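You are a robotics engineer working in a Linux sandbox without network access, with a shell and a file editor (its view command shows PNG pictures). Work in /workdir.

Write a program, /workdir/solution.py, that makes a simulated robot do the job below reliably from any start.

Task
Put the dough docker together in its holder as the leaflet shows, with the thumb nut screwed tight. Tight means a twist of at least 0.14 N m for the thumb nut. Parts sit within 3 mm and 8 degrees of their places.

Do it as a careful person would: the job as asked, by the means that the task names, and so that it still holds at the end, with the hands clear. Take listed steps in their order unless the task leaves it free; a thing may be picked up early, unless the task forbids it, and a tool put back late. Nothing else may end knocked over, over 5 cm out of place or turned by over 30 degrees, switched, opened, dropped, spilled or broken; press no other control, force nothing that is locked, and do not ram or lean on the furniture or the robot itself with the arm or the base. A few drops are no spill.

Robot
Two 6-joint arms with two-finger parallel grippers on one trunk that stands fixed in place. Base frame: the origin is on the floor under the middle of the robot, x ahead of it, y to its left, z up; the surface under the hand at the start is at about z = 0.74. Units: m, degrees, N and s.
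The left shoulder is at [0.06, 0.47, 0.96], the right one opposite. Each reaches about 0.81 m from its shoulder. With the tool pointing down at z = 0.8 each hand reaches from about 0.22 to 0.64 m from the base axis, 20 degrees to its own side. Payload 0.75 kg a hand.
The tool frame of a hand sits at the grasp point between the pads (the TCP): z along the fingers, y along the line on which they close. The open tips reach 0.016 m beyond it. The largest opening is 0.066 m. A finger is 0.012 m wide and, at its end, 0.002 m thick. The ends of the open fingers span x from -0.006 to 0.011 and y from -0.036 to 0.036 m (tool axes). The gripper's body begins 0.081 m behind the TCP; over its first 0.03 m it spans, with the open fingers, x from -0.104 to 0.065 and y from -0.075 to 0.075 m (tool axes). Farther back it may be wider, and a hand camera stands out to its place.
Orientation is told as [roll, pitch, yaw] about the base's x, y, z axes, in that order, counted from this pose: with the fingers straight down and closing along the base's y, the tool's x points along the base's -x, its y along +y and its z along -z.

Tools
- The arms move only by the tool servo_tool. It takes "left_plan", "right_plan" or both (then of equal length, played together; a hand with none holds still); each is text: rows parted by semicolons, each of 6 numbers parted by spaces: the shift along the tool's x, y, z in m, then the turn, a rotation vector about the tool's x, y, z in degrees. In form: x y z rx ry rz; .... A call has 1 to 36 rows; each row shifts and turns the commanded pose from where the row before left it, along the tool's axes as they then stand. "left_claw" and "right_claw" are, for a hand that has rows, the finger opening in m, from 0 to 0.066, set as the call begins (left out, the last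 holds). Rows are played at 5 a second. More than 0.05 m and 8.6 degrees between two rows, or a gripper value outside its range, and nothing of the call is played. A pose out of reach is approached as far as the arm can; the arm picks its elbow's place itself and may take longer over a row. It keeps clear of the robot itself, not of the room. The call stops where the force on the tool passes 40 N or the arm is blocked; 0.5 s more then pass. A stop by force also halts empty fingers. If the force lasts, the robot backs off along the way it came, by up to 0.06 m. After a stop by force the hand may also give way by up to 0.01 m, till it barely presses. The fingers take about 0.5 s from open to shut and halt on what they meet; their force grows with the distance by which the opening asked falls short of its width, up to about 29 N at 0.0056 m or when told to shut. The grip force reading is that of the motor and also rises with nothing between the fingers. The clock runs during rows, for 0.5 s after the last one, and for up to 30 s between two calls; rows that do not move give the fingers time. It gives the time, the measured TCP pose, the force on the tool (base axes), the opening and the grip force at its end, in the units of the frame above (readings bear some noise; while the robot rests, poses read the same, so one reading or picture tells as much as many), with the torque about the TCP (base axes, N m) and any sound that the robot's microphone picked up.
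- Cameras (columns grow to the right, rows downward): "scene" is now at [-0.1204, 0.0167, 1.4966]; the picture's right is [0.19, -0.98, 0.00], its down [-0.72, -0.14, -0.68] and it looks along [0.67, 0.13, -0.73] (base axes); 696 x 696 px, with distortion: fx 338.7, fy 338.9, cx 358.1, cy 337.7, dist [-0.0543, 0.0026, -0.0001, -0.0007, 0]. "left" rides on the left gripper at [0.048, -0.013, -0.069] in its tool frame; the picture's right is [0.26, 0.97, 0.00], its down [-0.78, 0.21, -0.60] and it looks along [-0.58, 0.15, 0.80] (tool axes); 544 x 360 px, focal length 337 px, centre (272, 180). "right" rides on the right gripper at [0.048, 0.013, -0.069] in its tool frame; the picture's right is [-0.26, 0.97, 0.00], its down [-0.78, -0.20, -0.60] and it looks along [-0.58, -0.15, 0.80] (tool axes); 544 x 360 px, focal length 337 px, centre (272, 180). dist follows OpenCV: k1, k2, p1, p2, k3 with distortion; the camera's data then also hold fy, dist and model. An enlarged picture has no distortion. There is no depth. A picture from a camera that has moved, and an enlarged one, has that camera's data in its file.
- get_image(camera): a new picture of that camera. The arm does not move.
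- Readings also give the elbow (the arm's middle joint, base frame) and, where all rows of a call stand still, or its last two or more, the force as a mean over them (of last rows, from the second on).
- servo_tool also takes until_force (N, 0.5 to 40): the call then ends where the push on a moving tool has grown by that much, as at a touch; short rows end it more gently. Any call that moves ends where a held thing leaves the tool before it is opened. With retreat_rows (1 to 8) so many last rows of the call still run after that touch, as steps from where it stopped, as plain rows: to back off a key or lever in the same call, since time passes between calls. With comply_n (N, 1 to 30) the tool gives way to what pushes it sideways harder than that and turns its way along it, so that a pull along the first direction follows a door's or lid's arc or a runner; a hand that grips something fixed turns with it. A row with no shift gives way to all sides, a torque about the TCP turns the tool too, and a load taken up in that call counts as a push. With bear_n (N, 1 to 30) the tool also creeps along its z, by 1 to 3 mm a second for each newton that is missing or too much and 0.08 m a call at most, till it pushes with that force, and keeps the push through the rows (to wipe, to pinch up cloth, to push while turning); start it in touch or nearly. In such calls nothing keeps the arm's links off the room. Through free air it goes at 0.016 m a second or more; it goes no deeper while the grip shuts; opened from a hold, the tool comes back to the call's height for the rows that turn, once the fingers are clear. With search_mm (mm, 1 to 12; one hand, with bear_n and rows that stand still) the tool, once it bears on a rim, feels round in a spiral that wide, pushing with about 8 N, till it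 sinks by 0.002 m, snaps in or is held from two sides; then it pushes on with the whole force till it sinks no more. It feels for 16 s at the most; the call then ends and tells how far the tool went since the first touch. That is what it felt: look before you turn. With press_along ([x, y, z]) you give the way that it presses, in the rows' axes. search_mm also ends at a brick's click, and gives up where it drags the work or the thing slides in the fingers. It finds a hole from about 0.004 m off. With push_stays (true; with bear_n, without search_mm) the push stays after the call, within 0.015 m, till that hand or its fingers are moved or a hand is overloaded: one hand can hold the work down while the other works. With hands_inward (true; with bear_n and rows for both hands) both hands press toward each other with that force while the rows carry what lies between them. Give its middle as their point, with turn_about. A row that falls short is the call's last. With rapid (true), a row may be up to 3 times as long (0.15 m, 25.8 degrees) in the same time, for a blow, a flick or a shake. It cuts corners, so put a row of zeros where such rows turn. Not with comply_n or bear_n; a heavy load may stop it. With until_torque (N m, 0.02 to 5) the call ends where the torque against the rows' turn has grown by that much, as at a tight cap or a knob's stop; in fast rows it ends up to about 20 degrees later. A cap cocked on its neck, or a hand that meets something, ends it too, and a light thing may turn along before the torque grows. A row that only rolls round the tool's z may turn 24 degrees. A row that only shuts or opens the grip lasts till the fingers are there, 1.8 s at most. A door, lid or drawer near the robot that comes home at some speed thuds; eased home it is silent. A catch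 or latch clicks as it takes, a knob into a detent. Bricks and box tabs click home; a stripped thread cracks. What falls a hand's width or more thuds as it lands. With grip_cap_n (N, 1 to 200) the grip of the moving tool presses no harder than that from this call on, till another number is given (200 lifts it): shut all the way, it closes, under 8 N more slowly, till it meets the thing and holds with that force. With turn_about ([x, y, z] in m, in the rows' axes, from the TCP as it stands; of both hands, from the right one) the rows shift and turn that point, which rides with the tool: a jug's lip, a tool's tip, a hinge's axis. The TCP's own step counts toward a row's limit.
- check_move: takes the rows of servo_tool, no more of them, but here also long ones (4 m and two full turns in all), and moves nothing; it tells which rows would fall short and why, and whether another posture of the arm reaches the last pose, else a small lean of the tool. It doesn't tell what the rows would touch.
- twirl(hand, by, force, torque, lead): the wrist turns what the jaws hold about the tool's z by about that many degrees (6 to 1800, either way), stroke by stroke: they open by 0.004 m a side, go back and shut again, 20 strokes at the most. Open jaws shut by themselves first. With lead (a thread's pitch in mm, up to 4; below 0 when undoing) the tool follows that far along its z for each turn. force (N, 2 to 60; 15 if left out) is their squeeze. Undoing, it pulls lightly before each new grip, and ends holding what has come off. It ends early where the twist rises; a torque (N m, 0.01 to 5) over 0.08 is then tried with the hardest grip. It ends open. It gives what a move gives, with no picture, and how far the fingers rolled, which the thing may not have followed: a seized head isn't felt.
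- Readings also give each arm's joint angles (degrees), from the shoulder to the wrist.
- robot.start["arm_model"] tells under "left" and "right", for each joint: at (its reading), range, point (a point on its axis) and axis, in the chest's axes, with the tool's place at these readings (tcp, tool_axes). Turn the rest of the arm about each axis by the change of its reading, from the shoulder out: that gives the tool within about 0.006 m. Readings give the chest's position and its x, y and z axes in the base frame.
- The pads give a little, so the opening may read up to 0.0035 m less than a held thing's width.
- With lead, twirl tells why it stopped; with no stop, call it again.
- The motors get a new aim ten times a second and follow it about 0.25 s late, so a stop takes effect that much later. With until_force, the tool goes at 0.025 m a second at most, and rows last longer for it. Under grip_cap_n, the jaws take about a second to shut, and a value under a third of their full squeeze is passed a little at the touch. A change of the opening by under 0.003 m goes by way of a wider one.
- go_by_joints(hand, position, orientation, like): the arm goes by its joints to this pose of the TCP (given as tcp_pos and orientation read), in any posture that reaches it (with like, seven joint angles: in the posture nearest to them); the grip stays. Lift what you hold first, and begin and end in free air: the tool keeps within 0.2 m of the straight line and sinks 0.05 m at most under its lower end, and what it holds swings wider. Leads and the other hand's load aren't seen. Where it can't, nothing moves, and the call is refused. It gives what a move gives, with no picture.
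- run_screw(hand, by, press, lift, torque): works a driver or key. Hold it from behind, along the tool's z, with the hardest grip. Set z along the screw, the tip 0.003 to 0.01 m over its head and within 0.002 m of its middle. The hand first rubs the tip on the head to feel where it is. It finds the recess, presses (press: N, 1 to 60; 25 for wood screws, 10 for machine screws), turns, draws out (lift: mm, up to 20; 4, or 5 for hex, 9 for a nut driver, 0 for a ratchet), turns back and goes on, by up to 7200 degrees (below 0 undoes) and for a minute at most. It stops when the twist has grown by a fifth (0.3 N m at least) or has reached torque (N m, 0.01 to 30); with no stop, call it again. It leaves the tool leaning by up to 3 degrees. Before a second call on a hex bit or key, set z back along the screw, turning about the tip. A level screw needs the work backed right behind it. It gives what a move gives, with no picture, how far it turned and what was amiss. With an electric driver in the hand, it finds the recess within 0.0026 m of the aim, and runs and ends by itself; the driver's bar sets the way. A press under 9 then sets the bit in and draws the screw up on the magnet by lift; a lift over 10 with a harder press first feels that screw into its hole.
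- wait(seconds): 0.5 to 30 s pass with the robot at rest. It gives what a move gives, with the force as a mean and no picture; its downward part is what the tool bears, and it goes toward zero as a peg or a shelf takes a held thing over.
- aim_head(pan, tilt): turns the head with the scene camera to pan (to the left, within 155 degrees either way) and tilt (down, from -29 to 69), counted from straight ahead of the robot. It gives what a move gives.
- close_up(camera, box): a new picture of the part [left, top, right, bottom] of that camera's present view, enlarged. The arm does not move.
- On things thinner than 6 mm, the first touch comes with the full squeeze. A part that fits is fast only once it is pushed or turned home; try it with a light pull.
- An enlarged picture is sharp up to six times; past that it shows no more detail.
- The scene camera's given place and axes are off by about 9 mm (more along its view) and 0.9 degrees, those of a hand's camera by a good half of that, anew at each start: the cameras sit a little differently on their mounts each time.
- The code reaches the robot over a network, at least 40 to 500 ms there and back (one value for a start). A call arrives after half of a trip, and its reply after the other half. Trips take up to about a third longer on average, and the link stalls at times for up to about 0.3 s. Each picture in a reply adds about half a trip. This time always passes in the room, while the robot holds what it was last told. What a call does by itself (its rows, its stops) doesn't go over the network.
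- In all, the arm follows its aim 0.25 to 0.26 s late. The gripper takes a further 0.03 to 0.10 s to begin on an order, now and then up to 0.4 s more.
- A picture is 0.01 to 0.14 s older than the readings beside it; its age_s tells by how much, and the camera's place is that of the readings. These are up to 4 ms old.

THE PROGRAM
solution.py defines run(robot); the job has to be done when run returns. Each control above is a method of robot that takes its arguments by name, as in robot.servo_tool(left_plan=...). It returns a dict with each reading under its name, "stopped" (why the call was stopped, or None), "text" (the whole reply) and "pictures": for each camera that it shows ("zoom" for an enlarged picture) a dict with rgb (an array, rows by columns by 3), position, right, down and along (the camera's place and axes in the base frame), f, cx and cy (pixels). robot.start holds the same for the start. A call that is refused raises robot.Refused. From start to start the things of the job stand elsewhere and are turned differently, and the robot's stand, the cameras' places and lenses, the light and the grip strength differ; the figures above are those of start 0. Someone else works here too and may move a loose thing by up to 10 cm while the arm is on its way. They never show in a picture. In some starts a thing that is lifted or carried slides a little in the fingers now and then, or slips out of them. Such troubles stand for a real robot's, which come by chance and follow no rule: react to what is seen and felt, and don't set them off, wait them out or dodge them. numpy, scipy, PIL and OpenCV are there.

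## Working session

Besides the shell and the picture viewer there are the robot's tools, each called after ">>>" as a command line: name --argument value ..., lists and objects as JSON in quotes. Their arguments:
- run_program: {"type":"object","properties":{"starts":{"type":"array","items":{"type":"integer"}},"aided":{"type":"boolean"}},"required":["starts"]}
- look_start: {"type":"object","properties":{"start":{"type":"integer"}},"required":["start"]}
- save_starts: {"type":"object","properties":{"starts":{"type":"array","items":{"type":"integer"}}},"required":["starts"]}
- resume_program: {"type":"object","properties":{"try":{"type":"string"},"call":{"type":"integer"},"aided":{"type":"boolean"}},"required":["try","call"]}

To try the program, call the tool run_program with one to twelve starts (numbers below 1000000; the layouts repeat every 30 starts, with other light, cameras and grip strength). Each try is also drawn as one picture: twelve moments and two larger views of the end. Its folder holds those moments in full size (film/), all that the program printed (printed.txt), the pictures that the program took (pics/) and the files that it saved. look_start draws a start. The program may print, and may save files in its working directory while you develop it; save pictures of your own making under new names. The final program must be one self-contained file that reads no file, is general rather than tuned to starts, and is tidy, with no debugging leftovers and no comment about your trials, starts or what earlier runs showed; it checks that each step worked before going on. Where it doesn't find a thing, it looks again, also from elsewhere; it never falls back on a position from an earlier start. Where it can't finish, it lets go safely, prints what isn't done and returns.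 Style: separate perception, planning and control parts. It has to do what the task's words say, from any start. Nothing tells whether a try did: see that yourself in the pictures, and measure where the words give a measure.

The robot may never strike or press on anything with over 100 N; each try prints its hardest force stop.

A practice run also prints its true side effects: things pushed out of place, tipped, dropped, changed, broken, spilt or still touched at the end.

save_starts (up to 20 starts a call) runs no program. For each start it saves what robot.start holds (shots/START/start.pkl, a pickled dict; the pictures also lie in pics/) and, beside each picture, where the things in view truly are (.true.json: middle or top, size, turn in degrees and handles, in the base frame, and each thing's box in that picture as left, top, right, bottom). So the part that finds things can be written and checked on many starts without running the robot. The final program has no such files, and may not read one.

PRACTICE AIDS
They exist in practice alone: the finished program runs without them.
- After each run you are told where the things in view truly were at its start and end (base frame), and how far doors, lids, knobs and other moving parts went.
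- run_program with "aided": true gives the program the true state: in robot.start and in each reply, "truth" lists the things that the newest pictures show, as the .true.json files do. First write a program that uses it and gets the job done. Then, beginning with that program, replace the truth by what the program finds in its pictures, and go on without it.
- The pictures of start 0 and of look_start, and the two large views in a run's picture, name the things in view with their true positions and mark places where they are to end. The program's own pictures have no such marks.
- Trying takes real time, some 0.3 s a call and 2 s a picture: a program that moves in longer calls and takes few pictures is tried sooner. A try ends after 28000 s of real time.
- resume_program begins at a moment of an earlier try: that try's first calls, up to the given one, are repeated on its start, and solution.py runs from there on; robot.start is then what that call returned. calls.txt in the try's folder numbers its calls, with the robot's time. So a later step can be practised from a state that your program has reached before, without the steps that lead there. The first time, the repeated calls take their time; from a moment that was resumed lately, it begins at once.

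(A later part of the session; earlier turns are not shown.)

>>> run_program --starts '[1,3,4,5,6,7,8,9,10,12,15,17]' --aided true

```text
start 1: the program ran to its end; ended at 1488 s after 669 calls; force stops 0; side effects: none; picture: runs/020_start1/film.png
truly, at the start (base frame, m): end bush middle [0.551, -0.244, 0.745], turned -143.0 degrees; pin wheel middle [0.351, 0.14, 0.746], turned -67.0 degrees; pin wheel middle [0.284, 0.034, 0.746], turned -35.0 degrees; wheel spacer middle [0.408, -0.153, 0.745], turned -53.0 degrees; pin wheel middle [0.481, -0.018, 0.746], turned -66.0 degrees; wheel spacer middle [0.333, -0.044, 0.745], turned -121.0 degrees; pin wheel middle [0.3, 0.369, 0.746], turned 79.0 degrees; wheel spacer middle [0.352, -0.179, 0.745], turned 52.0 degrees; pin wheel middle [0.529, 0.167, 0.746], turned 31.0 degrees; wheel spacer middle [0.266, -0.254, 0.745], turned -139.0 degrees; pin wheel middle [0.41, 0.293, 0.746], turned 24.0 degrees; end bush middle [0.552, -0.092, 0.745], turned 134.0 degrees; thumb nut middle [0.336, -0.124, 0.75], turned -132.0 degrees; docker frame middle [0.4, -0.026, 0.842], turned -90.0 degrees; flower batter mould middle [0.375, -0.39, 0.759], turned -110.0 degrees; heart batter mould middle [0.287, -0.48, 0.759], turned -82.0 degrees
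truly, at the end (base frame, m): end bush middle [0.398, 0.07, 0.915], turned -27.0 degrees; pin wheel middle [0.399, 0.07, 0.882], turned 2.0 degrees; wheel spacer middle [0.399, 0.07, 0.893], turned -118.0 degrees; pin wheel middle [0.399, 0.07, 0.86], turned 151.0 degrees; pin wheel middle [0.399, 0.07, 0.904], turned 2.0 degrees; wheel spacer middle [0.399, 0.07, 0.871], turned -144.0 degrees; pin wheel middle [0.4, 0.07, 0.795], turned -88.0 degrees; wheel spacer middle [0.399, 0.07, 0.849], turned 15.0 degrees; pin wheel middle [0.399, 0.07, 0.838], turned 30.0 degrees; wheel spacer middle [0.399, 0.07, 0.827], turned 99.0 degrees; pin wheel middle [0.4, 0.07, 0.817], turned 121.0 degrees; end bush middle [0.4, 0.07, 0.783], turned 129.0 degrees; thumb nut middle [0.398, 0.07, 0.934], turned -65.0 degrees; pizza box middle [0.356, 0.66, 0.741], turned -90.0 degrees; rosette board middle [0.4, -0.68, 0.754], turned -90.0 degrees; pizza box right side middle [0.356, 0.543, 0.741], turned to 0.0 degrees (shut 90.0, open 0.0)
truly, parts that move: pizza box right side turns from 90 (shut) to 0 (open) degrees: 0 at the start, 0 to 0 on the way, 0 at the end
Done: the docker is put together and its thumb nut is tight.

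start 3: the program ran to its end; ended at 1408 s after 730 calls; force stops 0; side effects: none; picture: runs/020_start3/film.png
truly, at the start (base frame, m): end bush middle [0.6, -0.263, 0.745], turned 105.0 degrees; pin wheel middle [0.498, 0.107, 0.746], turned -84.0 degrees; wheel spacer middle [0.257, 0.223, 0.745], turned 140.0 degrees; pin wheel middle [0.433, 0.269, 0.746], turned -144.0 degrees; wheel spacer middle [0.384, 0.003, 0.745], turned -177.0 degrees; pin wheel middle [0.292, 0.011, 0.746], turned -166.0 degrees; wheel spacer middle [0.546, -0.187, 0.745], turned 114.0 degrees; pin wheel middle [0.398, 0.174, 0.746], turned -104.0 degrees; wheel spacer middle [0.252, -0.195, 0.745], turned 84.0 degrees; pin wheel middle [0.531, -0.037, 0.746], turned 149.0 degrees; wheel spacer middle [0.548, -0.245, 0.745], turned -114.0 degrees; pin wheel middle [0.532, 0.278, 0.746], turned 97.0 degrees; end bush middle [0.393, -0.168, 0.745], turned 95.0 degrees; thumb nut middle [0.4, -0.105, 0.75], turned 91.0 degrees; docker frame middle [0.45, -0.076, 0.842], turned -90.0 degrees; flower batter mould middle [0.425, -0.44, 0.759], turned -110.0 degrees
truly, at the end (base frame, m): end bush middle [0.447, 0.02, 0.915], turned 179.0 degrees; pin wheel middle [0.448, 0.02, 0.838], turned 3.0 degrees; pin wheel middle [0.449, 0.019, 0.817], turned 151.0 degrees; wheel spacer middle [0.448, 0.019, 0.849], turned 122.0 degrees; pin wheel middle [0.449, 0.02, 0.795], turned 124.0 degrees; wheel spacer middle [0.447, 0.019, 0.871], turned 41.0 degrees; pin wheel middle [0.448, 0.02, 0.86], turned 62.0 degrees; wheel spacer middle [0.449, 0.02, 0.806], turned -31.0 degrees; pin wheel middle [0.447, 0.02, 0.904], turned 95.0 degrees; wheel spacer middle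 [0.447, 0.02, 0.893], turned 143.0 degrees; pin wheel middle [0.447, 0.02, 0.882], turned 1.0 degrees; end bush middle [0.449, 0.02, 0.783], turned 137.0 degrees; thumb nut middle [0.447, 0.02, 0.934], turned 165.0 degrees; heart batter mould middle [0.337, -0.53, 0.759], turned -82.0 degrees; pizza box front wall middle [0.31, 0.61, 0.741], turned to -0.0 degrees (shut 90.0, open 0.0); pizza box middle [0.406, 0.61, 0.741], turned -90.0 degrees
truly, parts that move: pizza box front wall turns from 90 (shut) to 0 (open) degrees: -0 at the start, -0 to -0 on the way, -0 at the end; pizza box right front ear turns from 90 (shut) to 0 (open) degrees: 0 at the start, 0 to 0 on the way, 0 at the end
Done: the docker is put together and its thumb nut is tight.

start 4: the program ran to its end; ended at 1164 s after 497 calls; force stops 0; side effects: none; picture: runs/020_start4/film.png
truly, at the start (base frame, m): end bush middle [0.598, -0.101, 0.745], turned -85.0 degrees; pin wheel middle [0.44, 0.15, 0.746], turned -180.0 degrees; wheel spacer middle [0.408, -0.163, 0.745], turned -121.0 degrees; pin wheel middle [0.384, 0.271, 0.746], turned -23.0 degrees; wheel spacer middle [0.645, -0.076, 0.745], turned -171.0 degrees; pin wheel middle [0.491, 0.266, 0.746], turned 20.0 degrees; wheel spacer middle [0.431, 0.0, 0.745], turned 114.0 degrees; pin wheel middle [0.321, -0.112, 0.746], turned 24.0 degrees; wheel spacer middle [0.576, 0.03, 0.745], turned 2.0 degrees; pin wheel middle [0.666, 0.231, 0.746], turned -81.0 degrees; pin wheel middle [0.536, 0.105, 0.746], turned 49.0 degrees; end bush middle [0.314, -0.203, 0.745], turned -176.0 degrees; thumb nut middle [0.463, -0.374, 0.75], turned -33.0 degrees; docker frame middle [0.5, -0.126, 0.842],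 turned -90.0 degrees; tomato dip middle [0.44, 0.355, 0.755], turned -90.0 degrees; herb dip middle [0.53, 0.355, 0.755], turned -90.0 degrees
truly, at the end (base frame, m): end bush middle [0.615, -0.172, 0.745], turned -83.0 degrees; pin wheel middle [0.502, -0.03, 0.817], turned -57.0 degrees; wheel spacer middle [0.502, -0.03, 0.806], turned -10.0 degrees; pin wheel middle [0.502, -0.03, 0.838], turned -148.0 degrees; wheel spacer middle [0.502, -0.03, 0.871], turned -167.0 degrees; pin wheel middle [0.502, -0.03, 0.86], turned -87.0 degrees; wheel spacer middle [0.502, -0.03, 0.827], turned 178.0 degrees; pin wheel middle [0.501, -0.029, 0.795], turned 146.0 degrees; wheel spacer middle [0.502, -0.03, 0.849], turned 40.0 degrees; pin wheel middle [0.503, -0.03, 0.882], turned -116.0 degrees; wheel spacer middle [0.503, -0.03, 0.893], turned 130.0 degrees; pin wheel middle [0.503, -0.03, 0.904], turned 102.0 degrees; end bush middle [0.501, -0.03, 0.783], turned 148.0 degrees; thumb nut middle [0.463, -0.374, 0.75], turned -33.0 degrees; heart batter mould middle [0.387, -0.58, 0.759], turned -82.0 degrees; pizza box front wall middle [0.36, 0.56, 0.741], turned to -0.0 degrees (shut 90.0, open 0.0)
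truly, parts that move: pizza box front wall turns from 90 (shut) to 0 (open) degrees: -0 at the start, -0 to -0 on the way, -0 at the end; pizza box wall top turns from 90 (shut) to 0 (open) degrees: -0 at the start, -0 to -0 on the way, -0 at the end; pizza box right lid wing turns from 90 (shut) to 0 (open) degrees: 0 at the start, 0 to 0 on the way, 0 at the end
Not done, as there is no pin wheel to be had. Still to do: put on the pin wheel, end bush, thumb nut; tighten the thumb nut.

start 5: the program ran to its end; ended at 1395 s after 700 calls; force stops 0; side effects: none; picture: runs/020_start5/film.png
truly, at the start (base frame, m): end bush middle [0.474, -0.055, 0.745], turned -118.0 degrees; pin wheel middle [0.211, -0.176, 0.746], turned -91.0 degrees; wheel spacer middle [0.374, 0.032, 0.745], turned -99.0 degrees; pin wheel middle [0.227, 0.107, 0.746], turned -20.0 degrees; wheel spacer middle [0.296, -0.049, 0.745], turned 51.0 degrees; pin wheel middle [0.394, 0.139, 0.746], turned 115.0 degrees; wheel spacer middle [0.482, -0.256, 0.745], turned 146.0 degrees; pin wheel middle [0.393, 0.265, 0.746], turned -162.0 degrees; wheel spacer middle [0.345, -0.292, 0.745], turned -102.0 degrees; pin wheel middle [0.49, -0.162, 0.746], turned -86.0 degrees; wheel spacer middle [0.277, -0.265, 0.745], turned -112.0 degrees; pin wheel middle [0.513, 0.019, 0.746], turned -149.0 degrees; end bush middle [0.274, 0.01, 0.745], turned -85.0 degrees; thumb nut middle [0.294, -0.142, 0.75], turned -105.0 degrees; docker frame middle [0.4, -0.126, 0.842], turned -90.0 degrees; tomato dip middle [0.34, 0.355, 0.755], turned -90.0 degrees
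truly, at the end (base frame, m): end bush middle [0.402, -0.031, 0.915], turned 145.0 degrees; pin wheel middle [0.401, -0.03, 0.795], turned 151.0 degrees; wheel spacer middle [0.402, -0.031, 0.849], turned -76.0 degrees; pin wheel middle [0.402, -0.031, 0.904], turned 123.0 degrees; wheel spacer middle [0.402, -0.031, 0.893], turned 3.0 degrees; pin wheel middle [0.402, -0.03, 0.86], turned -90.0 degrees; wheel spacer middle [0.401, -0.03, 0.806], turned 31.0 degrees; pin wheel middle [0.401, -0.031, 0.838], turned 89.0 degrees; wheel spacer middle [0.402, -0.031, 0.871], turned 170.0 degrees; pin wheel middle [0.4, -0.031, 0.817], turned 179.0 degrees; wheel spacer middle [0.401, -0.03, 0.827], turned 110.0 degrees; pin wheel middle [0.402, -0.031, 0.882], turned -90.0 degrees; end bush middle [0.401, -0.03, 0.783], turned 104.0 degrees; thumb nut middle [0.403, -0.031, 0.934], turned 91.0 degrees; heart batter mould middle [0.287, -0.58, 0.759], turned -82.0 degrees; clover batter mould middle [0.46, -0.58, 0.759], turned -76.0 degrees
truly, parts that move: pizza box left side turns from 90 (shut) to 0 (open) degrees: 0 at the start, 0 to 0 on the way, 0 at the end; pizza box front wall turns from 90 (shut) to 0 (open) degrees: -0 at the start, -0 to -0 on the way, -0 at the end; pizza box back wall turns from 90 (shut) to 0 (open) degrees: -0 at the start, -0 to -0 on the way, -0 at the end
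Done: the docker is put together and its thumb nut is tight.

start 6: the program ran to its end; ended at 1127 s after 698 calls; force stops 0; side effects: none; picture: runs/020_start6/film.png
truly, at the start (base frame, m): end bush middle [0.39, -0.153, 0.745], turned 17.0 degrees; pin wheel middle [0.263, 0.117, 0.746], turned -9.0 degrees; wheel spacer middle [0.532, 0.026, 0.745], turned 31.0 degrees; pin wheel middle [0.324, 0.338, 0.746], turned 166.0 degrees; pin wheel middle [0.264, 0.229, 0.746], turned -153.0 degrees; wheel spacer middle [0.248, -0.229, 0.745], turned 4.0 degrees; pin wheel middle [0.487, 0.116, 0.746], turned 36.0 degrees; wheel spacer middle [0.259, -0.073, 0.745], turned 31.0 degrees; pin wheel middle [0.541, 0.246, 0.746], turned 120.0 degrees; wheel spacer middle [0.552, -0.033, 0.745], turned 27.0 degrees; pin wheel middle [0.38, 0.22, 0.746], turned -145.0 degrees; end bush middle [0.449, -0.002, 0.745], turned 48.0 degrees; thumb nut middle [0.343, 0.129, 0.75], turned 23.0 degrees; docker frame middle [0.4, 0.024, 0.842], turned -90.0 degrees; dough docker leaflet middle [0.712, 0.135, 0.873], turned -90.0 degrees; flower batter mould middle [0.375, -0.34, 0.759], turned -110.0 degrees
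truly, at the end (base frame, m): end bush middle [0.401, 0.12, 0.783], turned -142.0 degrees; pin wheel middle [0.403, 0.12, 0.904], turned -155.0 degrees; pin wheel middle [0.402, 0.12, 0.838], turned -151.0 degrees; wheel spacer middle [0.402, 0.12, 0.871], turned 32.0 degrees; pin wheel middle [0.401, 0.12, 0.795], turned -121.0 degrees; wheel spacer middle [0.402, 0.12, 0.827], turned -34.0 degrees; pin wheel middle [0.403, 0.12, 0.882], turned 29.0 degrees; pin wheel middle [0.402, 0.12, 0.86], turned 29.0 degrees; pin wheel middle [0.402, 0.12, 0.817], turned 179.0 degrees; end bush middle [0.403, 0.12, 0.915], turned 151.0 degrees; thumb nut middle [0.403, 0.12, 0.934], turned 127.0 degrees; rosette board middle [0.4, -0.63, 0.754], turned -90.0 degrees; pizza box right side middle [0.356, 0.593, 0.741], turned to 0.0 degrees (shut 90.0, open 0.0); tomato dip middle [0.34, 0.505, 0.755], turned -90.0 degrees; herb dip middle [0.43, 0.505, 0.755], turned -90.0 degrees; pizza box right back ear middle [0.452, 0.594, 0.741], turned to 0.0 degrees (shut 90.0, open 0.0)
truly, parts that move: pizza box right side turns from 90 (shut) to 0 (open) degrees: 0 at the start, 0 to 0 on the way, 0 at the end; pizza box right front ear turns from 90 (shut) to 0 (open) degrees: 0 at the start, 0 to 0 on the way, 0 at the end; pizza box right back ear turns from 90 (shut) to 0 (open) degrees: 0 at the start, 0 to 0 on the way, 0 at the end
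Done: the docker is put together and its thumb nut is tight.

start 7: the program ran to its end; ended at 688 s after 348 calls; force stops 0; side effects: none; picture: runs/020_start7/film.png
truly, at the start (base frame, m): end bush middle [0.367, -0.193, 0.745], turned 121.0 degrees; pin wheel middle [0.326, 0.091, 0.746], turned 96.0 degrees; wheel spacer middle [0.379, -0.07, 0.745], turned -89.0 degrees; pin wheel middle [0.358, 0.189, 0.746], turned -37.0 degrees; wheel spacer middle [0.307, -0.196, 0.745], turned 20.0 degrees; pin wheel middle [0.536, 0.171, 0.746], turned 0.0 degrees; wheel spacer middle [0.564, -0.057, 0.745], turned -173.0 degrees; pin wheel middle [0.274, -0.011, 0.746], turned -143.0 degrees; wheel spacer middle [0.514, -0.215, 0.745], turned 150.0 degrees; pin wheel middle [0.334, 0.282, 0.746], turned 3.0 degrees; wheel spacer middle [0.443, -0.221, 0.745], turned -127.0 degrees; pin wheel middle [0.523, -0.136, 0.746], turned -106.0 degrees; end bush middle [0.234, -0.257, 0.745], turned -91.0 degrees; thumb nut middle [0.353, -0.249, 0.75], turned 24.0 degrees; docker frame middle [0.45, -0.076, 0.842], turned -90.0 degrees
truly, at the end (base frame, m): end bush middle [0.367, -0.193, 0.745], turned 121.0 degrees; pin wheel middle [0.449, 0.02, 0.795], turned 31.0 degrees; pin wheel middle [0.358, 0.189, 0.746], turned -37.0 degrees; wheel spacer middle [0.448, 0.02, 0.838], turned -78.0 degrees; pin wheel middle [0.536, 0.171, 0.746], turned 0.0 degrees; wheel spacer middle [0.448, 0.021, 0.828], turned -151.0 degrees; pin wheel middle [0.449, 0.021, 0.817], turned 120.0 degrees; wheel spacer middle [0.457, -0.288, 0.745], turned 147.0 degrees; pin wheel middle [0.334, 0.282, 0.746], turned 3.0 degrees; wheel spacer middle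 [0.443, -0.221, 0.745], turned -127.0 degrees; pin wheel middle [0.545, -0.172, 0.746], turned -107.0 degrees; end bush middle [0.45, 0.02, 0.783], turned 172.0 degrees; thumb nut middle [0.353, -0.249, 0.75], turned 24.0 degrees; heart batter mould middle [0.337, -0.53, 0.759], turned -82.0 degrees; pizza box front wall middle [0.31, 0.61, 0.741], turned to -0.0 degrees (shut 90.0, open 0.0); pizza box middle [0.406, 0.61, 0.741], turned -90.0 degrees
truly, parts that move: pizza box front wall turns from 90 (shut) to 0 (open) degrees: -0 at the start, -0 to -0 on the way, -0 at the end; pizza box wall top turns from 90 (shut) to 0 (open) degrees: -0 at the start, -0 to -0 on the way, -0 at the end; pizza box inner wall turns from 90 (shut) to 0 (open) degrees: 0 at the start, 0 to 0 on the way, 0 at the end
Not done, as the wheel spacer does not show at its place on the axle. Still to do: put on the wheel spacer, pin wheel, wheel spacer, pin wheel, wheel spacer, pin wheel, wheel spacer, pin wheel, end bush, thumb nut; tighten the thumb nut.

start 8: the program ran to its end; ended at 1329 s after 721 calls; force stops 0; side effects: none; picture: runs/020_start8/film.png
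truly, at the start (base frame, m): end bush middle [0.278, -0.26, 0.745], turned -67.0 degrees; pin wheel middle [0.491, -0.105, 0.746], turned -169.0 degrees; wheel spacer middle [0.335, -0.215, 0.745], turned -30.0 degrees; pin wheel middle [0.326, 0.236, 0.746], turned -151.0 degrees; pin wheel middle [0.283, -0.102, 0.746], turned 4.0 degrees; wheel spacer middle [0.615, -0.285, 0.745], turned 124.0 degrees; pin wheel middle [0.368, 0.055, 0.746], turned -118.0 degrees; wheel spacer middle [0.467, -0.032, 0.745], turned -62.0 degrees; pin wheel middle [0.476, 0.074, 0.746], turned -151.0 degrees; wheel spacer middle [0.525, -0.288, 0.745], turned 131.0 degrees; pin wheel middle [0.42, 0.232, 0.746], turned 32.0 degrees; end bush middle [0.441, -0.273, 0.745], turned -129.0 degrees; thumb nut middle [0.471, -0.378, 0.75], turned -39.0 degrees; docker frame middle [0.4, -0.126, 0.842], turned -90.0 degrees; tomato dip middle [0.34, 0.355, 0.755], turned -90.0 degrees; herb dip middle [0.43, 0.355, 0.755], turned -90.0 degrees
truly, at the end (base frame, m): pin wheel middle [0.402, -0.03, 0.817], turned 87.0 degrees; pin wheel middle [0.403, -0.03, 0.86], turned 119.0 degrees; pin wheel middle [0.401, -0.03, 0.795], turned 148.0 degrees; pin wheel middle [0.403, -0.03, 0.904], turned -31.0 degrees; pin wheel middle [0.401, -0.03, 0.838], turned -60.0 degrees; pin wheel middle [0.402, -0.03, 0.882], turned -60.0 degrees; end bush middle [0.404, -0.03, 0.915], turned 136.0 degrees; thumb nut middle [0.403, -0.03, 0.934], turned 168.0 degrees; heart batter mould middle [0.287, -0.58, 0.759], turned -82.0 degrees; clover batter mould middle [0.46, -0.58, 0.759], turned -76.0 degrees; pizza box middle [0.356, 0.56, 0.741], turned -90.0 degrees; flower batter mould middle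 [0.375, -0.49, 0.759], turned -110.0 degrees; pizza box left side middle [0.356, 0.677, 0.741], turned to 0.0 degrees (shut 90.0, open 0.0); pizza box front wall middle [0.26, 0.56, 0.741], turned to -0.0 degrees (shut 90.0, open 0.0); pizza box back wall middle [0.453, 0.56, 0.741], turned to -0.0 degrees (shut 90.0, open 0.0); pizza box left front ear middle [0.258, 0.676, 0.741], turned to 0.0 degrees (shut 90.0, open 0.0)
truly, parts that move: pizza box left side turns from 90 (shut) to 0 (open) degrees: 0 at the start, 0 to 0 on the way, 0 at the end; pizza box right back ear turns from 90 (shut) to 0 (open) degrees: 0 at the start, 0 to 0 on the way, 0 at the end; pizza box front wall turns from 90 (shut) to 0 (open) degrees: -0 at the start, -0 to -0 on the way, -0 at the end; pizza box back wall turns from 90 (shut) to 0 (open) degrees: -0 at the start, -0 to -0 on the way, -0 at the end; pizza box left front ear turns from 90 (shut) to 0 (open) degrees: 0 at the start, 0 to 0 on the way, 0 at the end
Done: the docker is put together and its thumb nut is tight.

start 9: the program ran to its end; ended at 999 s after 600 calls; force stops 0; side effects: none; picture: runs/020_start9/film.png
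truly, at the start (base frame, m): end bush middle [0.377, 0.079, 0.745], turned 3.0 degrees; pin wheel middle [0.355, 0.157, 0.746], turned 93.0 degrees; wheel spacer middle [0.283, 0.069, 0.745], turned -94.0 degrees; pin wheel middle [0.656, 0.367, 0.746], turned -29.0 degrees; wheel spacer middle [0.55, 0.14, 0.745], turned 3.0 degrees; pin wheel middle [0.458, 0.306, 0.746], turned -4.0 degrees; wheel spacer middle [0.29, 0.239, 0.745], turned 0.0 degrees; pin wheel middle [0.567, -0.024, 0.746], turned -135.0 degrees; wheel spacer middle [0.402, -0.061, 0.745], turned -31.0 degrees; pin wheel middle [0.304, 0.33, 0.746], turned 31.0 degrees; wheel spacer middle [0.393, -0.245, 0.745], turned 42.0 degrees; pin wheel middle [0.47, 0.212, 0.746], turned -29.0 degrees; end bush middle [0.347, -0.19, 0.745], turned -6.0 degrees; thumb nut middle [0.344, -0.099, 0.75], turned -100.0 degrees; docker frame middle [0.45, -0.026, 0.842], turned -90.0 degrees; tomato dip middle [0.39, 0.455, 0.755], turned -90.0 degrees
truly, at the end (base frame, m): end bush middle [0.45, 0.07, 0.783], turned -93.0 degrees; pin wheel middle [0.452, 0.07, 0.86], turned 120.0 degrees; wheel spacer middle [0.451, 0.07, 0.827], turned -26.0 degrees; pin wheel middle [0.452, 0.07, 0.882], turned 179.0 degrees; wheel spacer middle [0.451, 0.07, 0.849], turned 16.0 degrees; pin wheel middle [0.45, 0.069, 0.795], turned -149.0 degrees; pin wheel middle [0.452, 0.07, 0.904], turned 173.0 degrees; wheel spacer middle [0.452, 0.07, 0.893], turned -1.0 degrees; pin wheel middle [0.451, 0.069, 0.817], turned -150.0 degrees; wheel spacer middle [0.452, 0.07, 0.871], turned 115.0 degrees; pin wheel middle [0.451, 0.07, 0.838], turned 60.0 degrees; end bush middle [0.452, 0.07, 0.915], turned 88.0 degrees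; thumb nut middle [0.453, 0.07, 0.934], turned -12.0 degrees; pizza box middle [0.406, 0.66, 0.741], turned -90.0 degrees; pizza box front wall middle [0.31, 0.66, 0.741], turned to -0.0 degrees (shut 90.0, open 0.0); pizza box right side middle [0.406, 0.543, 0.741], turned to 0.0 degrees (shut 90.0, open 0.0)
truly, parts that move: pizza box front wall turns from 90 (shut) to 0 (open) degrees: -0 at the start, -0 to -0 on the way, -0 at the end; pizza box right front ear turns from 90 (shut) to 0 (open) degrees: 0 at the start, 0 to 0 on the way, 0 at the end; pizza box right lid wing turns from 90 (shut) to 0 (open) degrees: 0 at the start, 0 to 0 on the way, 0 at the end; pizza box right side turns from 90 (shut) to 0 (open) degrees: 0 at the start, 0 to 0 on the way, 0 at the end
Done: the docker is put together and its thumb nut is tight.

start 10: the program ran to its end; ended at 495 s after 237 calls; force stops 0; side effects: none; picture: runs/020_start10/film.png
truly, at the start (base frame, m): end bush middle [0.51, -0.221, 0.745], turned -48.0 degrees; pin wheel middle [0.265, 0.198, 0.746], turned 49.0 degrees; wheel spacer middle [0.221, 0.065, 0.745], turned 82.0 degrees; pin wheel middle [0.227, 0.319, 0.746], turned 133.0 degrees; wheel spacer middle [0.565, 0.303, 0.745], turned -38.0 degrees; pin wheel middle [0.473, 0.068, 0.746], turned 11.0 degrees; wheel spacer middle [0.473, 0.225, 0.745], turned -171.0 degrees; pin wheel middle [0.42, 0.345, 0.746], turned -128.0 degrees; wheel spacer middle [0.369, -0.171, 0.745], turned -156.0 degrees; pin wheel middle [0.383, 0.221, 0.746], turned 119.0 degrees; wheel spacer middle [0.311, 0.012, 0.745], turned 26.0 degrees; pin wheel middle [0.306, 0.416, 0.746], turned 23.0 degrees; end bush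 middle [0.386, -0.22, 0.745], turned 134.0 degrees; thumb nut middle [0.525, 0.002, 0.75], turned 97.0 degrees; docker frame middle [0.4, 0.024, 0.842], turned -90.0 degrees; flower batter mould middle [0.375, -0.34, 0.759], turned -110.0 degrees
truly, at the end (base frame, m): end bush middle [0.273, 0.148, 0.745], turned -132.0 degrees; pin wheel middle [0.265, 0.198, 0.746], turned 49.0 degrees; wheel spacer middle [0.496, 0.163, 0.745], turned 159.0 degrees; pin wheel middle [0.227, 0.319, 0.746], turned 133.0 degrees; wheel spacer middle [0.565, 0.303, 0.745], turned -38.0 degrees; pin wheel middle [0.532, 0.097, 0.746], turned 90.0 degrees; wheel spacer middle [0.473, 0.225, 0.745], turned -171.0 degrees; pin wheel middle [0.42, 0.345, 0.746], turned -128.0 degrees; wheel spacer middle [0.288, -0.119, 0.745], turned -126.0 degrees; pin wheel middle [0.383, 0.221, 0.746], turned 119.0 degrees; wheel spacer middle [0.283, 0.093, 0.745], turned 78.0 degrees; pin wheel middle [0.306, 0.416, 0.746], turned 23.0 degrees; end bush middle [0.292, -0.001, 0.745], turned 168.0 degrees; thumb nut middle [0.525, 0.002, 0.75], turned 97.0 degrees; rosette board middle [0.4, -0.63, 0.754], turned -90.0 degrees; pizza box right side middle [0.356, 0.593, 0.741], turned to 0.0 degrees (shut 90.0, open 0.0)
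truly, parts that move: pizza box right side turns from 90 (shut) to 0 (open) degrees: 0 at the start, 0 to 0 on the way, 0 at the end
Not done, as the axle's tip can't be made out. Still to do: put on the end bush, pin wheel, wheel spacer, pin wheel, wheel spacer, pin wheel, wheel spacer, pin wheel, wheel spacer, pin wheel, wheel spacer, pin wheel, end bush, thumb nut; tighten the thumb nut.

start 12: the program ran to its end; ended at 1455 s after 694 calls; force stops 0; side effects: none; picture: runs/020_start12/film.png
truly, at the start (base frame, m): end bush middle [0.573, -0.126, 0.745], turned -110.0 degrees; pin wheel middle [0.311, -0.218, 0.746], turned -174.0 degrees; wheel spacer middle [0.315, 0.025, 0.745], turned 131.0 degrees; pin wheel middle [0.291, 0.315, 0.746], turned 110.0 degrees; wheel spacer middle [0.387, 0.186, 0.745], turned -81.0 degrees; pin wheel middle [0.558, 0.018, 0.746], turned -21.0 degrees; wheel spacer middle [0.436, 0.268, 0.745], turned -8.0 degrees; pin wheel middle [0.433, 0.105, 0.746], turned 155.0 degrees; pin wheel middle [0.575, 0.14, 0.746], turned 77.0 degrees; wheel spacer middle [0.36, -0.056, 0.745], turned -71.0 degrees; pin wheel middle [0.658, 0.233, 0.746], turned 143.0 degrees; end bush middle [0.449, -0.222, 0.745], turned -78.0 degrees; thumb nut middle [0.266, -0.314, 0.75], turned -13.0 degrees; docker frame middle [0.45, -0.076, 0.842], turned -90.0 degrees; tomato dip middle [0.39, 0.405, 0.755], turned -90.0 degrees; herb dip middle [0.48, 0.405, 0.755], turned -90.0 degrees
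truly, at the end (base frame, m): end bush middle [0.451, 0.02, 0.783], turned -167.0 degrees; pin wheel middle [0.451, 0.02, 0.795], turned -61.0 degrees; wheel spacer middle [0.452, 0.02, 0.871], turned -9.0 degrees; pin wheel middle [0.451, 0.02, 0.817], turned -89.0 degrees; pin wheel middle [0.451, 0.02, 0.86], turned 122.0 degrees; pin wheel middle [0.452, 0.02, 0.882], turned 153.0 degrees; wheel spacer middle [0.452, 0.02, 0.893], turned -8.0 degrees; pin wheel middle [0.451, 0.02, 0.838], turned 60.0 degrees; wheel spacer middle [0.451, 0.02, 0.806], turned 7.0 degrees; pin wheel middle [0.452, 0.02, 0.904], turned 91.0 degrees; end bush middle [0.452, 0.021, 0.915], turned 149.0 degrees; thumb nut middle [0.453, 0.02, 0.934], turned 106.0 degrees; heart batter mould middle [0.337, -0.53, 0.759], turned -82.0 degrees; pizza box middle [0.406, 0.61, 0.741], turned -90.0 degrees; pizza box front wall middle [0.31, 0.61, 0.741], turned to -0.0 degrees (shut 90.0, open 0.0); pizza box wall top middle [0.286, 0.61, 0.741], turned to -0.0 degrees (shut 90.0, open 0.0)
truly, parts that move: pizza box front wall turns from 90 (shut) to 0 (open) degrees: -0 at the start, -0 to -0 on the way, -0 at the end; pizza box right front ear turns from 90 (shut) to 0 (open) degrees: 0 at the start, 0 to 0 on the way, 0 at the end; pizza box right lid wing turns from 90 (shut) to 0 (open) degrees: 0 at the start, 0 to 0 on the way, 0 at the end; pizza box wall top turns from 90 (shut) to 0 (open) degrees: -0 at the start, -0 to -0 on the way, -0 at the end
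Done: the docker is put together and its thumb nut is tight.

start 15: the program ran to its end; ended at 390 s after 217 calls; force stops 0; side effects: none; picture: runs/020_start15/film.png
truly, at the start (base frame, m): end bush middle [0.384, 0.054, 0.745], turned 7.0 degrees; pin wheel middle [0.341, 0.229, 0.746], turned 171.0 degrees; wheel spacer middle [0.385, -0.215, 0.745], turned 12.0 degrees; pin wheel middle [0.483, 0.306, 0.746], turned -138.0 degrees; wheel spacer middle [0.509, -0.216, 0.745], turned 34.0 degrees; pin wheel middle [0.621, -0.071, 0.746], turned -174.0 degrees; wheel spacer middle [0.311, -0.239, 0.745], turned -77.0 degrees; pin wheel middle [0.35, 0.146, 0.746], turned -165.0 degrees; wheel spacer middle [0.302, -0.055, 0.745], turned 176.0 degrees; pin wheel middle [0.429, -0.09, 0.746], turned 135.0 degrees; wheel spacer middle [0.485, 0.16, 0.745], turned 132.0 degrees; pin wheel middle [0.575, 0.191, 0.746], turned 32.0 degrees; end bush middle [0.563, 0.032, 0.745], turned 5.0 degrees; thumb nut middle [0.557, -0.243, 0.75], turned -91.0 degrees; docker frame middle [0.5, -0.026, 0.842], turned -90.0 degrees; tomato dip middle [0.44, 0.455, 0.755], turned -90.0 degrees
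truly, at the end (base frame, m): end bush middle [0.384, 0.054, 0.745], turned 7.0 degrees; pin wheel middle [0.341, 0.229, 0.746], turned 171.0 degrees; wheel spacer middle [0.309, -0.153, 0.745], turned 105.0 degrees; pin wheel middle [0.483, 0.306, 0.746], turned -138.0 degrees; wheel spacer middle [0.328, 0.009, 0.745], turned 54.0 degrees; pin wheel middle [0.611, -0.071, 0.746], turned -173.0 degrees; wheel spacer middle [0.369, -0.037, 0.745], turned -46.0 degrees; pin wheel middle [0.35, 0.146, 0.746], turned -165.0 degrees; wheel spacer middle [0.302, -0.055, 0.745], turned 176.0 degrees; pin wheel middle [0.429, -0.09, 0.746], turned 135.0 degrees; wheel spacer middle [0.485, 0.16, 0.745], turned 132.0 degrees; pin wheel middle [0.575, 0.191, 0.746], turned 32.0 degrees; end bush middle [0.58, 0.099, 0.745], turned 1.0 degrees; thumb nut middle [0.372, -0.135, 0.75], turned 43.0 degrees; pizza box front wall middle [0.36, 0.66, 0.741], turned to -0.0 degrees (shut 90.0, open 0.0); pizza box wall top middle [0.336, 0.66, 0.741], turned to -0.0 degrees (shut 90.0, open 0.0)
truly, parts that move: pizza box front wall turns from 90 (shut) to 0 (open) degrees: -0 at the start, -0 to -0 on the way, -0 at the end; pizza box wall top turns from 90 (shut) to 0 (open) degrees: -0 at the start, -0 to -0 on the way, -0 at the end
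Not done, as the pin wheel is not where it was left. Still to do: put on the end bush, pin wheel, wheel spacer, pin wheel, wheel spacer, pin wheel, wheel spacer, pin wheel, wheel spacer, pin wheel, wheel spacer, pin wheel, end bush, thumb nut; tighten the thumb nut.

start 17: the program ran to its end; ended at 956 s after 381 calls; force stops 0; side effects: none; picture: runs/020_start17/film.png
truly, at the start (base frame, m): end bush middle [0.355, -0.268, 0.745], turned -113.0 degrees; pin wheel middle [0.294, 0.003, 0.746], turned -13.0 degrees; wheel spacer middle [0.317, 0.197, 0.745], turned -124.0 degrees; pin wheel middle [0.291, 0.319, 0.746], turned 159.0 degrees; wheel spacer middle [0.551, 0.14, 0.745], turned -32.0 degrees; pin wheel middle [0.282, 0.127, 0.746], turned 143.0 degrees; wheel spacer middle [0.405, -0.131, 0.745], turned -90.0 degrees; pin wheel middle [0.718, 0.25, 0.746], turned -84.0 degrees; wheel spacer middle [0.355, -0.184, 0.745], turned 165.0 degrees; pin wheel middle [0.52, -0.093, 0.746], turned -98.0 degrees; wheel spacer middle [0.275, -0.215, 0.745], turned 111.0 degrees; pin wheel middle [0.411, 0.165, 0.746], turned -11.0 degrees; end bush middle [0.411, -0.264, 0.745], turned -26.0 degrees; thumb nut middle [0.488, -0.278, 0.75], turned -40.0 degrees; docker frame middle [0.45, -0.076, 0.842], turned -90.0 degrees
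truly, at the end (base frame, m): pin wheel middle [0.451, 0.021, 0.795], turned -88.0 degrees; wheel spacer middle [0.452, 0.02, 0.826], turned -29.0 degrees; pin wheel middle [0.291, 0.319, 0.746], turned 159.0 degrees; wheel spacer middle [0.452, 0.021, 0.836], turned 70.0 degrees; pin wheel middle [0.282, 0.127, 0.746], turned 143.0 degrees; wheel spacer middle [0.405, -0.131, 0.745], turned -90.0 degrees; pin wheel middle [0.718, 0.25, 0.746], turned -84.0 degrees; wheel spacer middle [0.452, 0.02, 0.816], turned -27.0 degrees; pin wheel middle [0.539, -0.158, 0.746], turned -101.0 degrees; wheel spacer middle [0.451, 0.021, 0.806], turned -18.0 degrees; pin wheel middle [0.411, 0.165, 0.746], turned -11.0 degrees; end bush middle [0.411, -0.264, 0.745], turned -26.0 degrees; thumb nut middle [0.488, -0.278, 0.75], turned -40.0 degrees; pizza box middle [0.406, 0.61, 0.741], turned -90.0 degrees; pizza box front wall middle [0.31, 0.61, 0.741], turned to -0.0 degrees (shut 90.0, open 0.0); heart batter mould middle [0.337, -0.53, 0.759], turned -82.0 degrees
truly, parts that move: pizza box front wall turns from 90 (shut) to 0 (open) degrees: -0 at the start, -0 to -0 on the way, -0 at the end
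Not done, as the wheel spacer does not show at its place on the axle. Still to do: put on the wheel spacer, pin wheel, wheel spacer, pin wheel, wheel spacer, pin wheel, wheel spacer, pin wheel, wheel spacer, pin wheel, end bush, thumb nut; tighten the thumb nut.
```

```bash
cd /workdir; cat dev/tr.sh; for s in 1 3 4 5 6 7 8 9 10 12 15 17; do echo "== $s"; grep -E "TROUBLE|STOP|heard|REFUSED" runs/020_start$s/trace.txt | cut -c1-170; done
```

```text
#!/bin/bash
# tr.sh RUN [from to] : compact trace
f=$(ls -d /workdir/runs/$1* | head -1)/trace.txt
awk -v a=${2:-0} -v b=${3:-99999} '{n=substr($0,2,4)+0; if(n>=a&&n<=b)print}' $f | sed -E "s/array\(//g; s/np.float64\(([^)]*)\)/\1/g; s/\]\)/]/g; s/, +/ /g; s/ +/ /g; s/\[ /[/g; s/ \]/]/g; s/'//g" | cut -c1-${W:-170}
== 1
[ 124  281.4] TROUBLE a end bush is not where it was
[ 148  331.3] heard: thud
== 3
[  47   95.9] TROUBLE the end bush can't be made out from close by
[  67  133.2] heard: thud
[ 243  494.0] STOP stopped in row 1 (left hand): the held thing left the tool; the commanded pose is now the measured one F [0.7, -0.1, -1.2] T [0.03, -0.03, 0.0]
[ 243  494.0] TROUBLE the left arm fell short: stopped in row 1 (left hand): the held thing left the tool; the commanded pose is now the measured one
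[ 319  659.7] STOP stopped in row 3 (left hand): the held thing left the tool; the commanded pose is now the measured one F [-1.3, 1.0, 0.4] T [-0.07, -0.02, -0.02]
[ 319  659.7] TROUBLE the left arm fell short: stopped in row 3 (left hand): the held thing left the tool; the commanded pose is now the measured one
== 4
[  43   81.5] TROUBLE a end bush is not where it was
[  63  118.3] TROUBLE the end bush is not where it was left
[  74  147.5] TROUBLE a end bush is not where it was
[ 108  204.2] heard: thud
[ 392  820.0] heard: thud
[ 392  820.0] STOP stopped in row 17 (left hand): the held thing left the tool; the commanded pose is now the measured one F [0.9, -1.2, 2.0] T [-0.04, -0.01, -0.05]
[ 392  820.0] TROUBLE the left arm fell short: stopped in row 17 (left hand): the held thing left the tool; the commanded pose is now the measured one
[ 422  890.9] STOP stopped in row 5 (left hand): the held thing left the tool; the commanded pose is now the measured one F [2.3, -2.3, 0.0] T [0.06, 0.1, 0.01]
[ 422  890.9] TROUBLE the left arm fell short: stopped in row 5 (left hand): the held thing left the tool; the commanded pose is now the measured one
[ 450  993.0] TROUBLE there is no pin wheel to be had
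[ 473 1076.8] TROUBLE there is no pin wheel to be had
[ 496 1156.1] TROUBLE there is no pin wheel to be had
== 5
[  73  156.8] heard: thud
[ 352  701.9] TROUBLE the pin wheel can't be made out from close by
[ 361  722.8] TROUBLE a pin wheel is not where it was
[ 377  772.5] TROUBLE a pin wheel is not where it was
[ 393  824.2] TROUBLE a pin wheel is not where it was
== 6
[ 128  210.9] TROUBLE the axle's tip can't be made out
== 7
[  29   60.7] TROUBLE a wheel spacer is not where it was
[  74  127.7] TROUBLE a end bush is not where it was
[  97  165.6] heard: thud
[ 137  252.0] TROUBLE a wheel spacer is not where it was
[ 146  275.8] TROUBLE a wheel spacer is not where it was
[ 209  405.7] TROUBLE a wheel spacer is not where it was
[ 250  472.2] TROUBLE a pin wheel is not where it was
[ 255  479.6] TROUBLE the wheel spacer does not show at its place on the axle
[ 291  582.3] TROUBLE a wheel spacer is not where it was
[ 301  601.0] TROUBLE a wheel spacer is not where it was
[ 347  680.4] TROUBLE the wheel spacer does not show at its place on the axle
== 8
[  54  115.1] heard: thud
[ 167  325.1] TROUBLE the pin wheel can't be made out from close by
[ 295  595.9] TROUBLE a pin wheel is not where it was
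[ 373  720.0] TROUBLE the wheel spacer does not go on the axle
== 9
[  51   97.0] heard: thud
== 10
[  74  150.9] TROUBLE a end bush is not where it was
[ 185  383.1] TROUBLE the end bush does not show at its place on the axle
[ 196  404.6] TROUBLE a end bush is not where it was
[ 228  468.9] TROUBLE the axle's tip can't be made out
[ 236  487.7] TROUBLE the axle's tip can't be made out
== 12
[ 177  390.7] TROUBLE the pin wheel does not show at its place on the axle
[ 304  647.3] STOP stopped in row 1 (left hand): the held thing left the tool; the commanded pose is now the measured one F [-1.2, -0.5, 0.2] T [0.0, -0.06, 0.02]
== 15
[ 130  218.7] TROUBLE the pin wheel is not where it was left
[ 153  265.4] TROUBLE the pin wheel is not where it was left
[ 175  305.6] TROUBLE the pin wheel is not where it was left
[ 194  343.0] TROUBLE the pin wheel is not where it was left
[ 216  383.4] TROUBLE the pin wheel is not where it was left
== 17
[  61  133.5] heard: thud
[ 118  229.8] TROUBLE the wheel spacer does not show at its place on the axle
[ 149  321.7] TROUBLE a wheel spacer is not where it was
[ 223  503.3] TROUBLE the wheel spacer does not show at its place on the axle
[ 299  703.8] TROUBLE the wheel spacer does not show at its place on the axle
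[ 380  947.4] TROUBLE the wheel spacer does not show at its place on the axle
```

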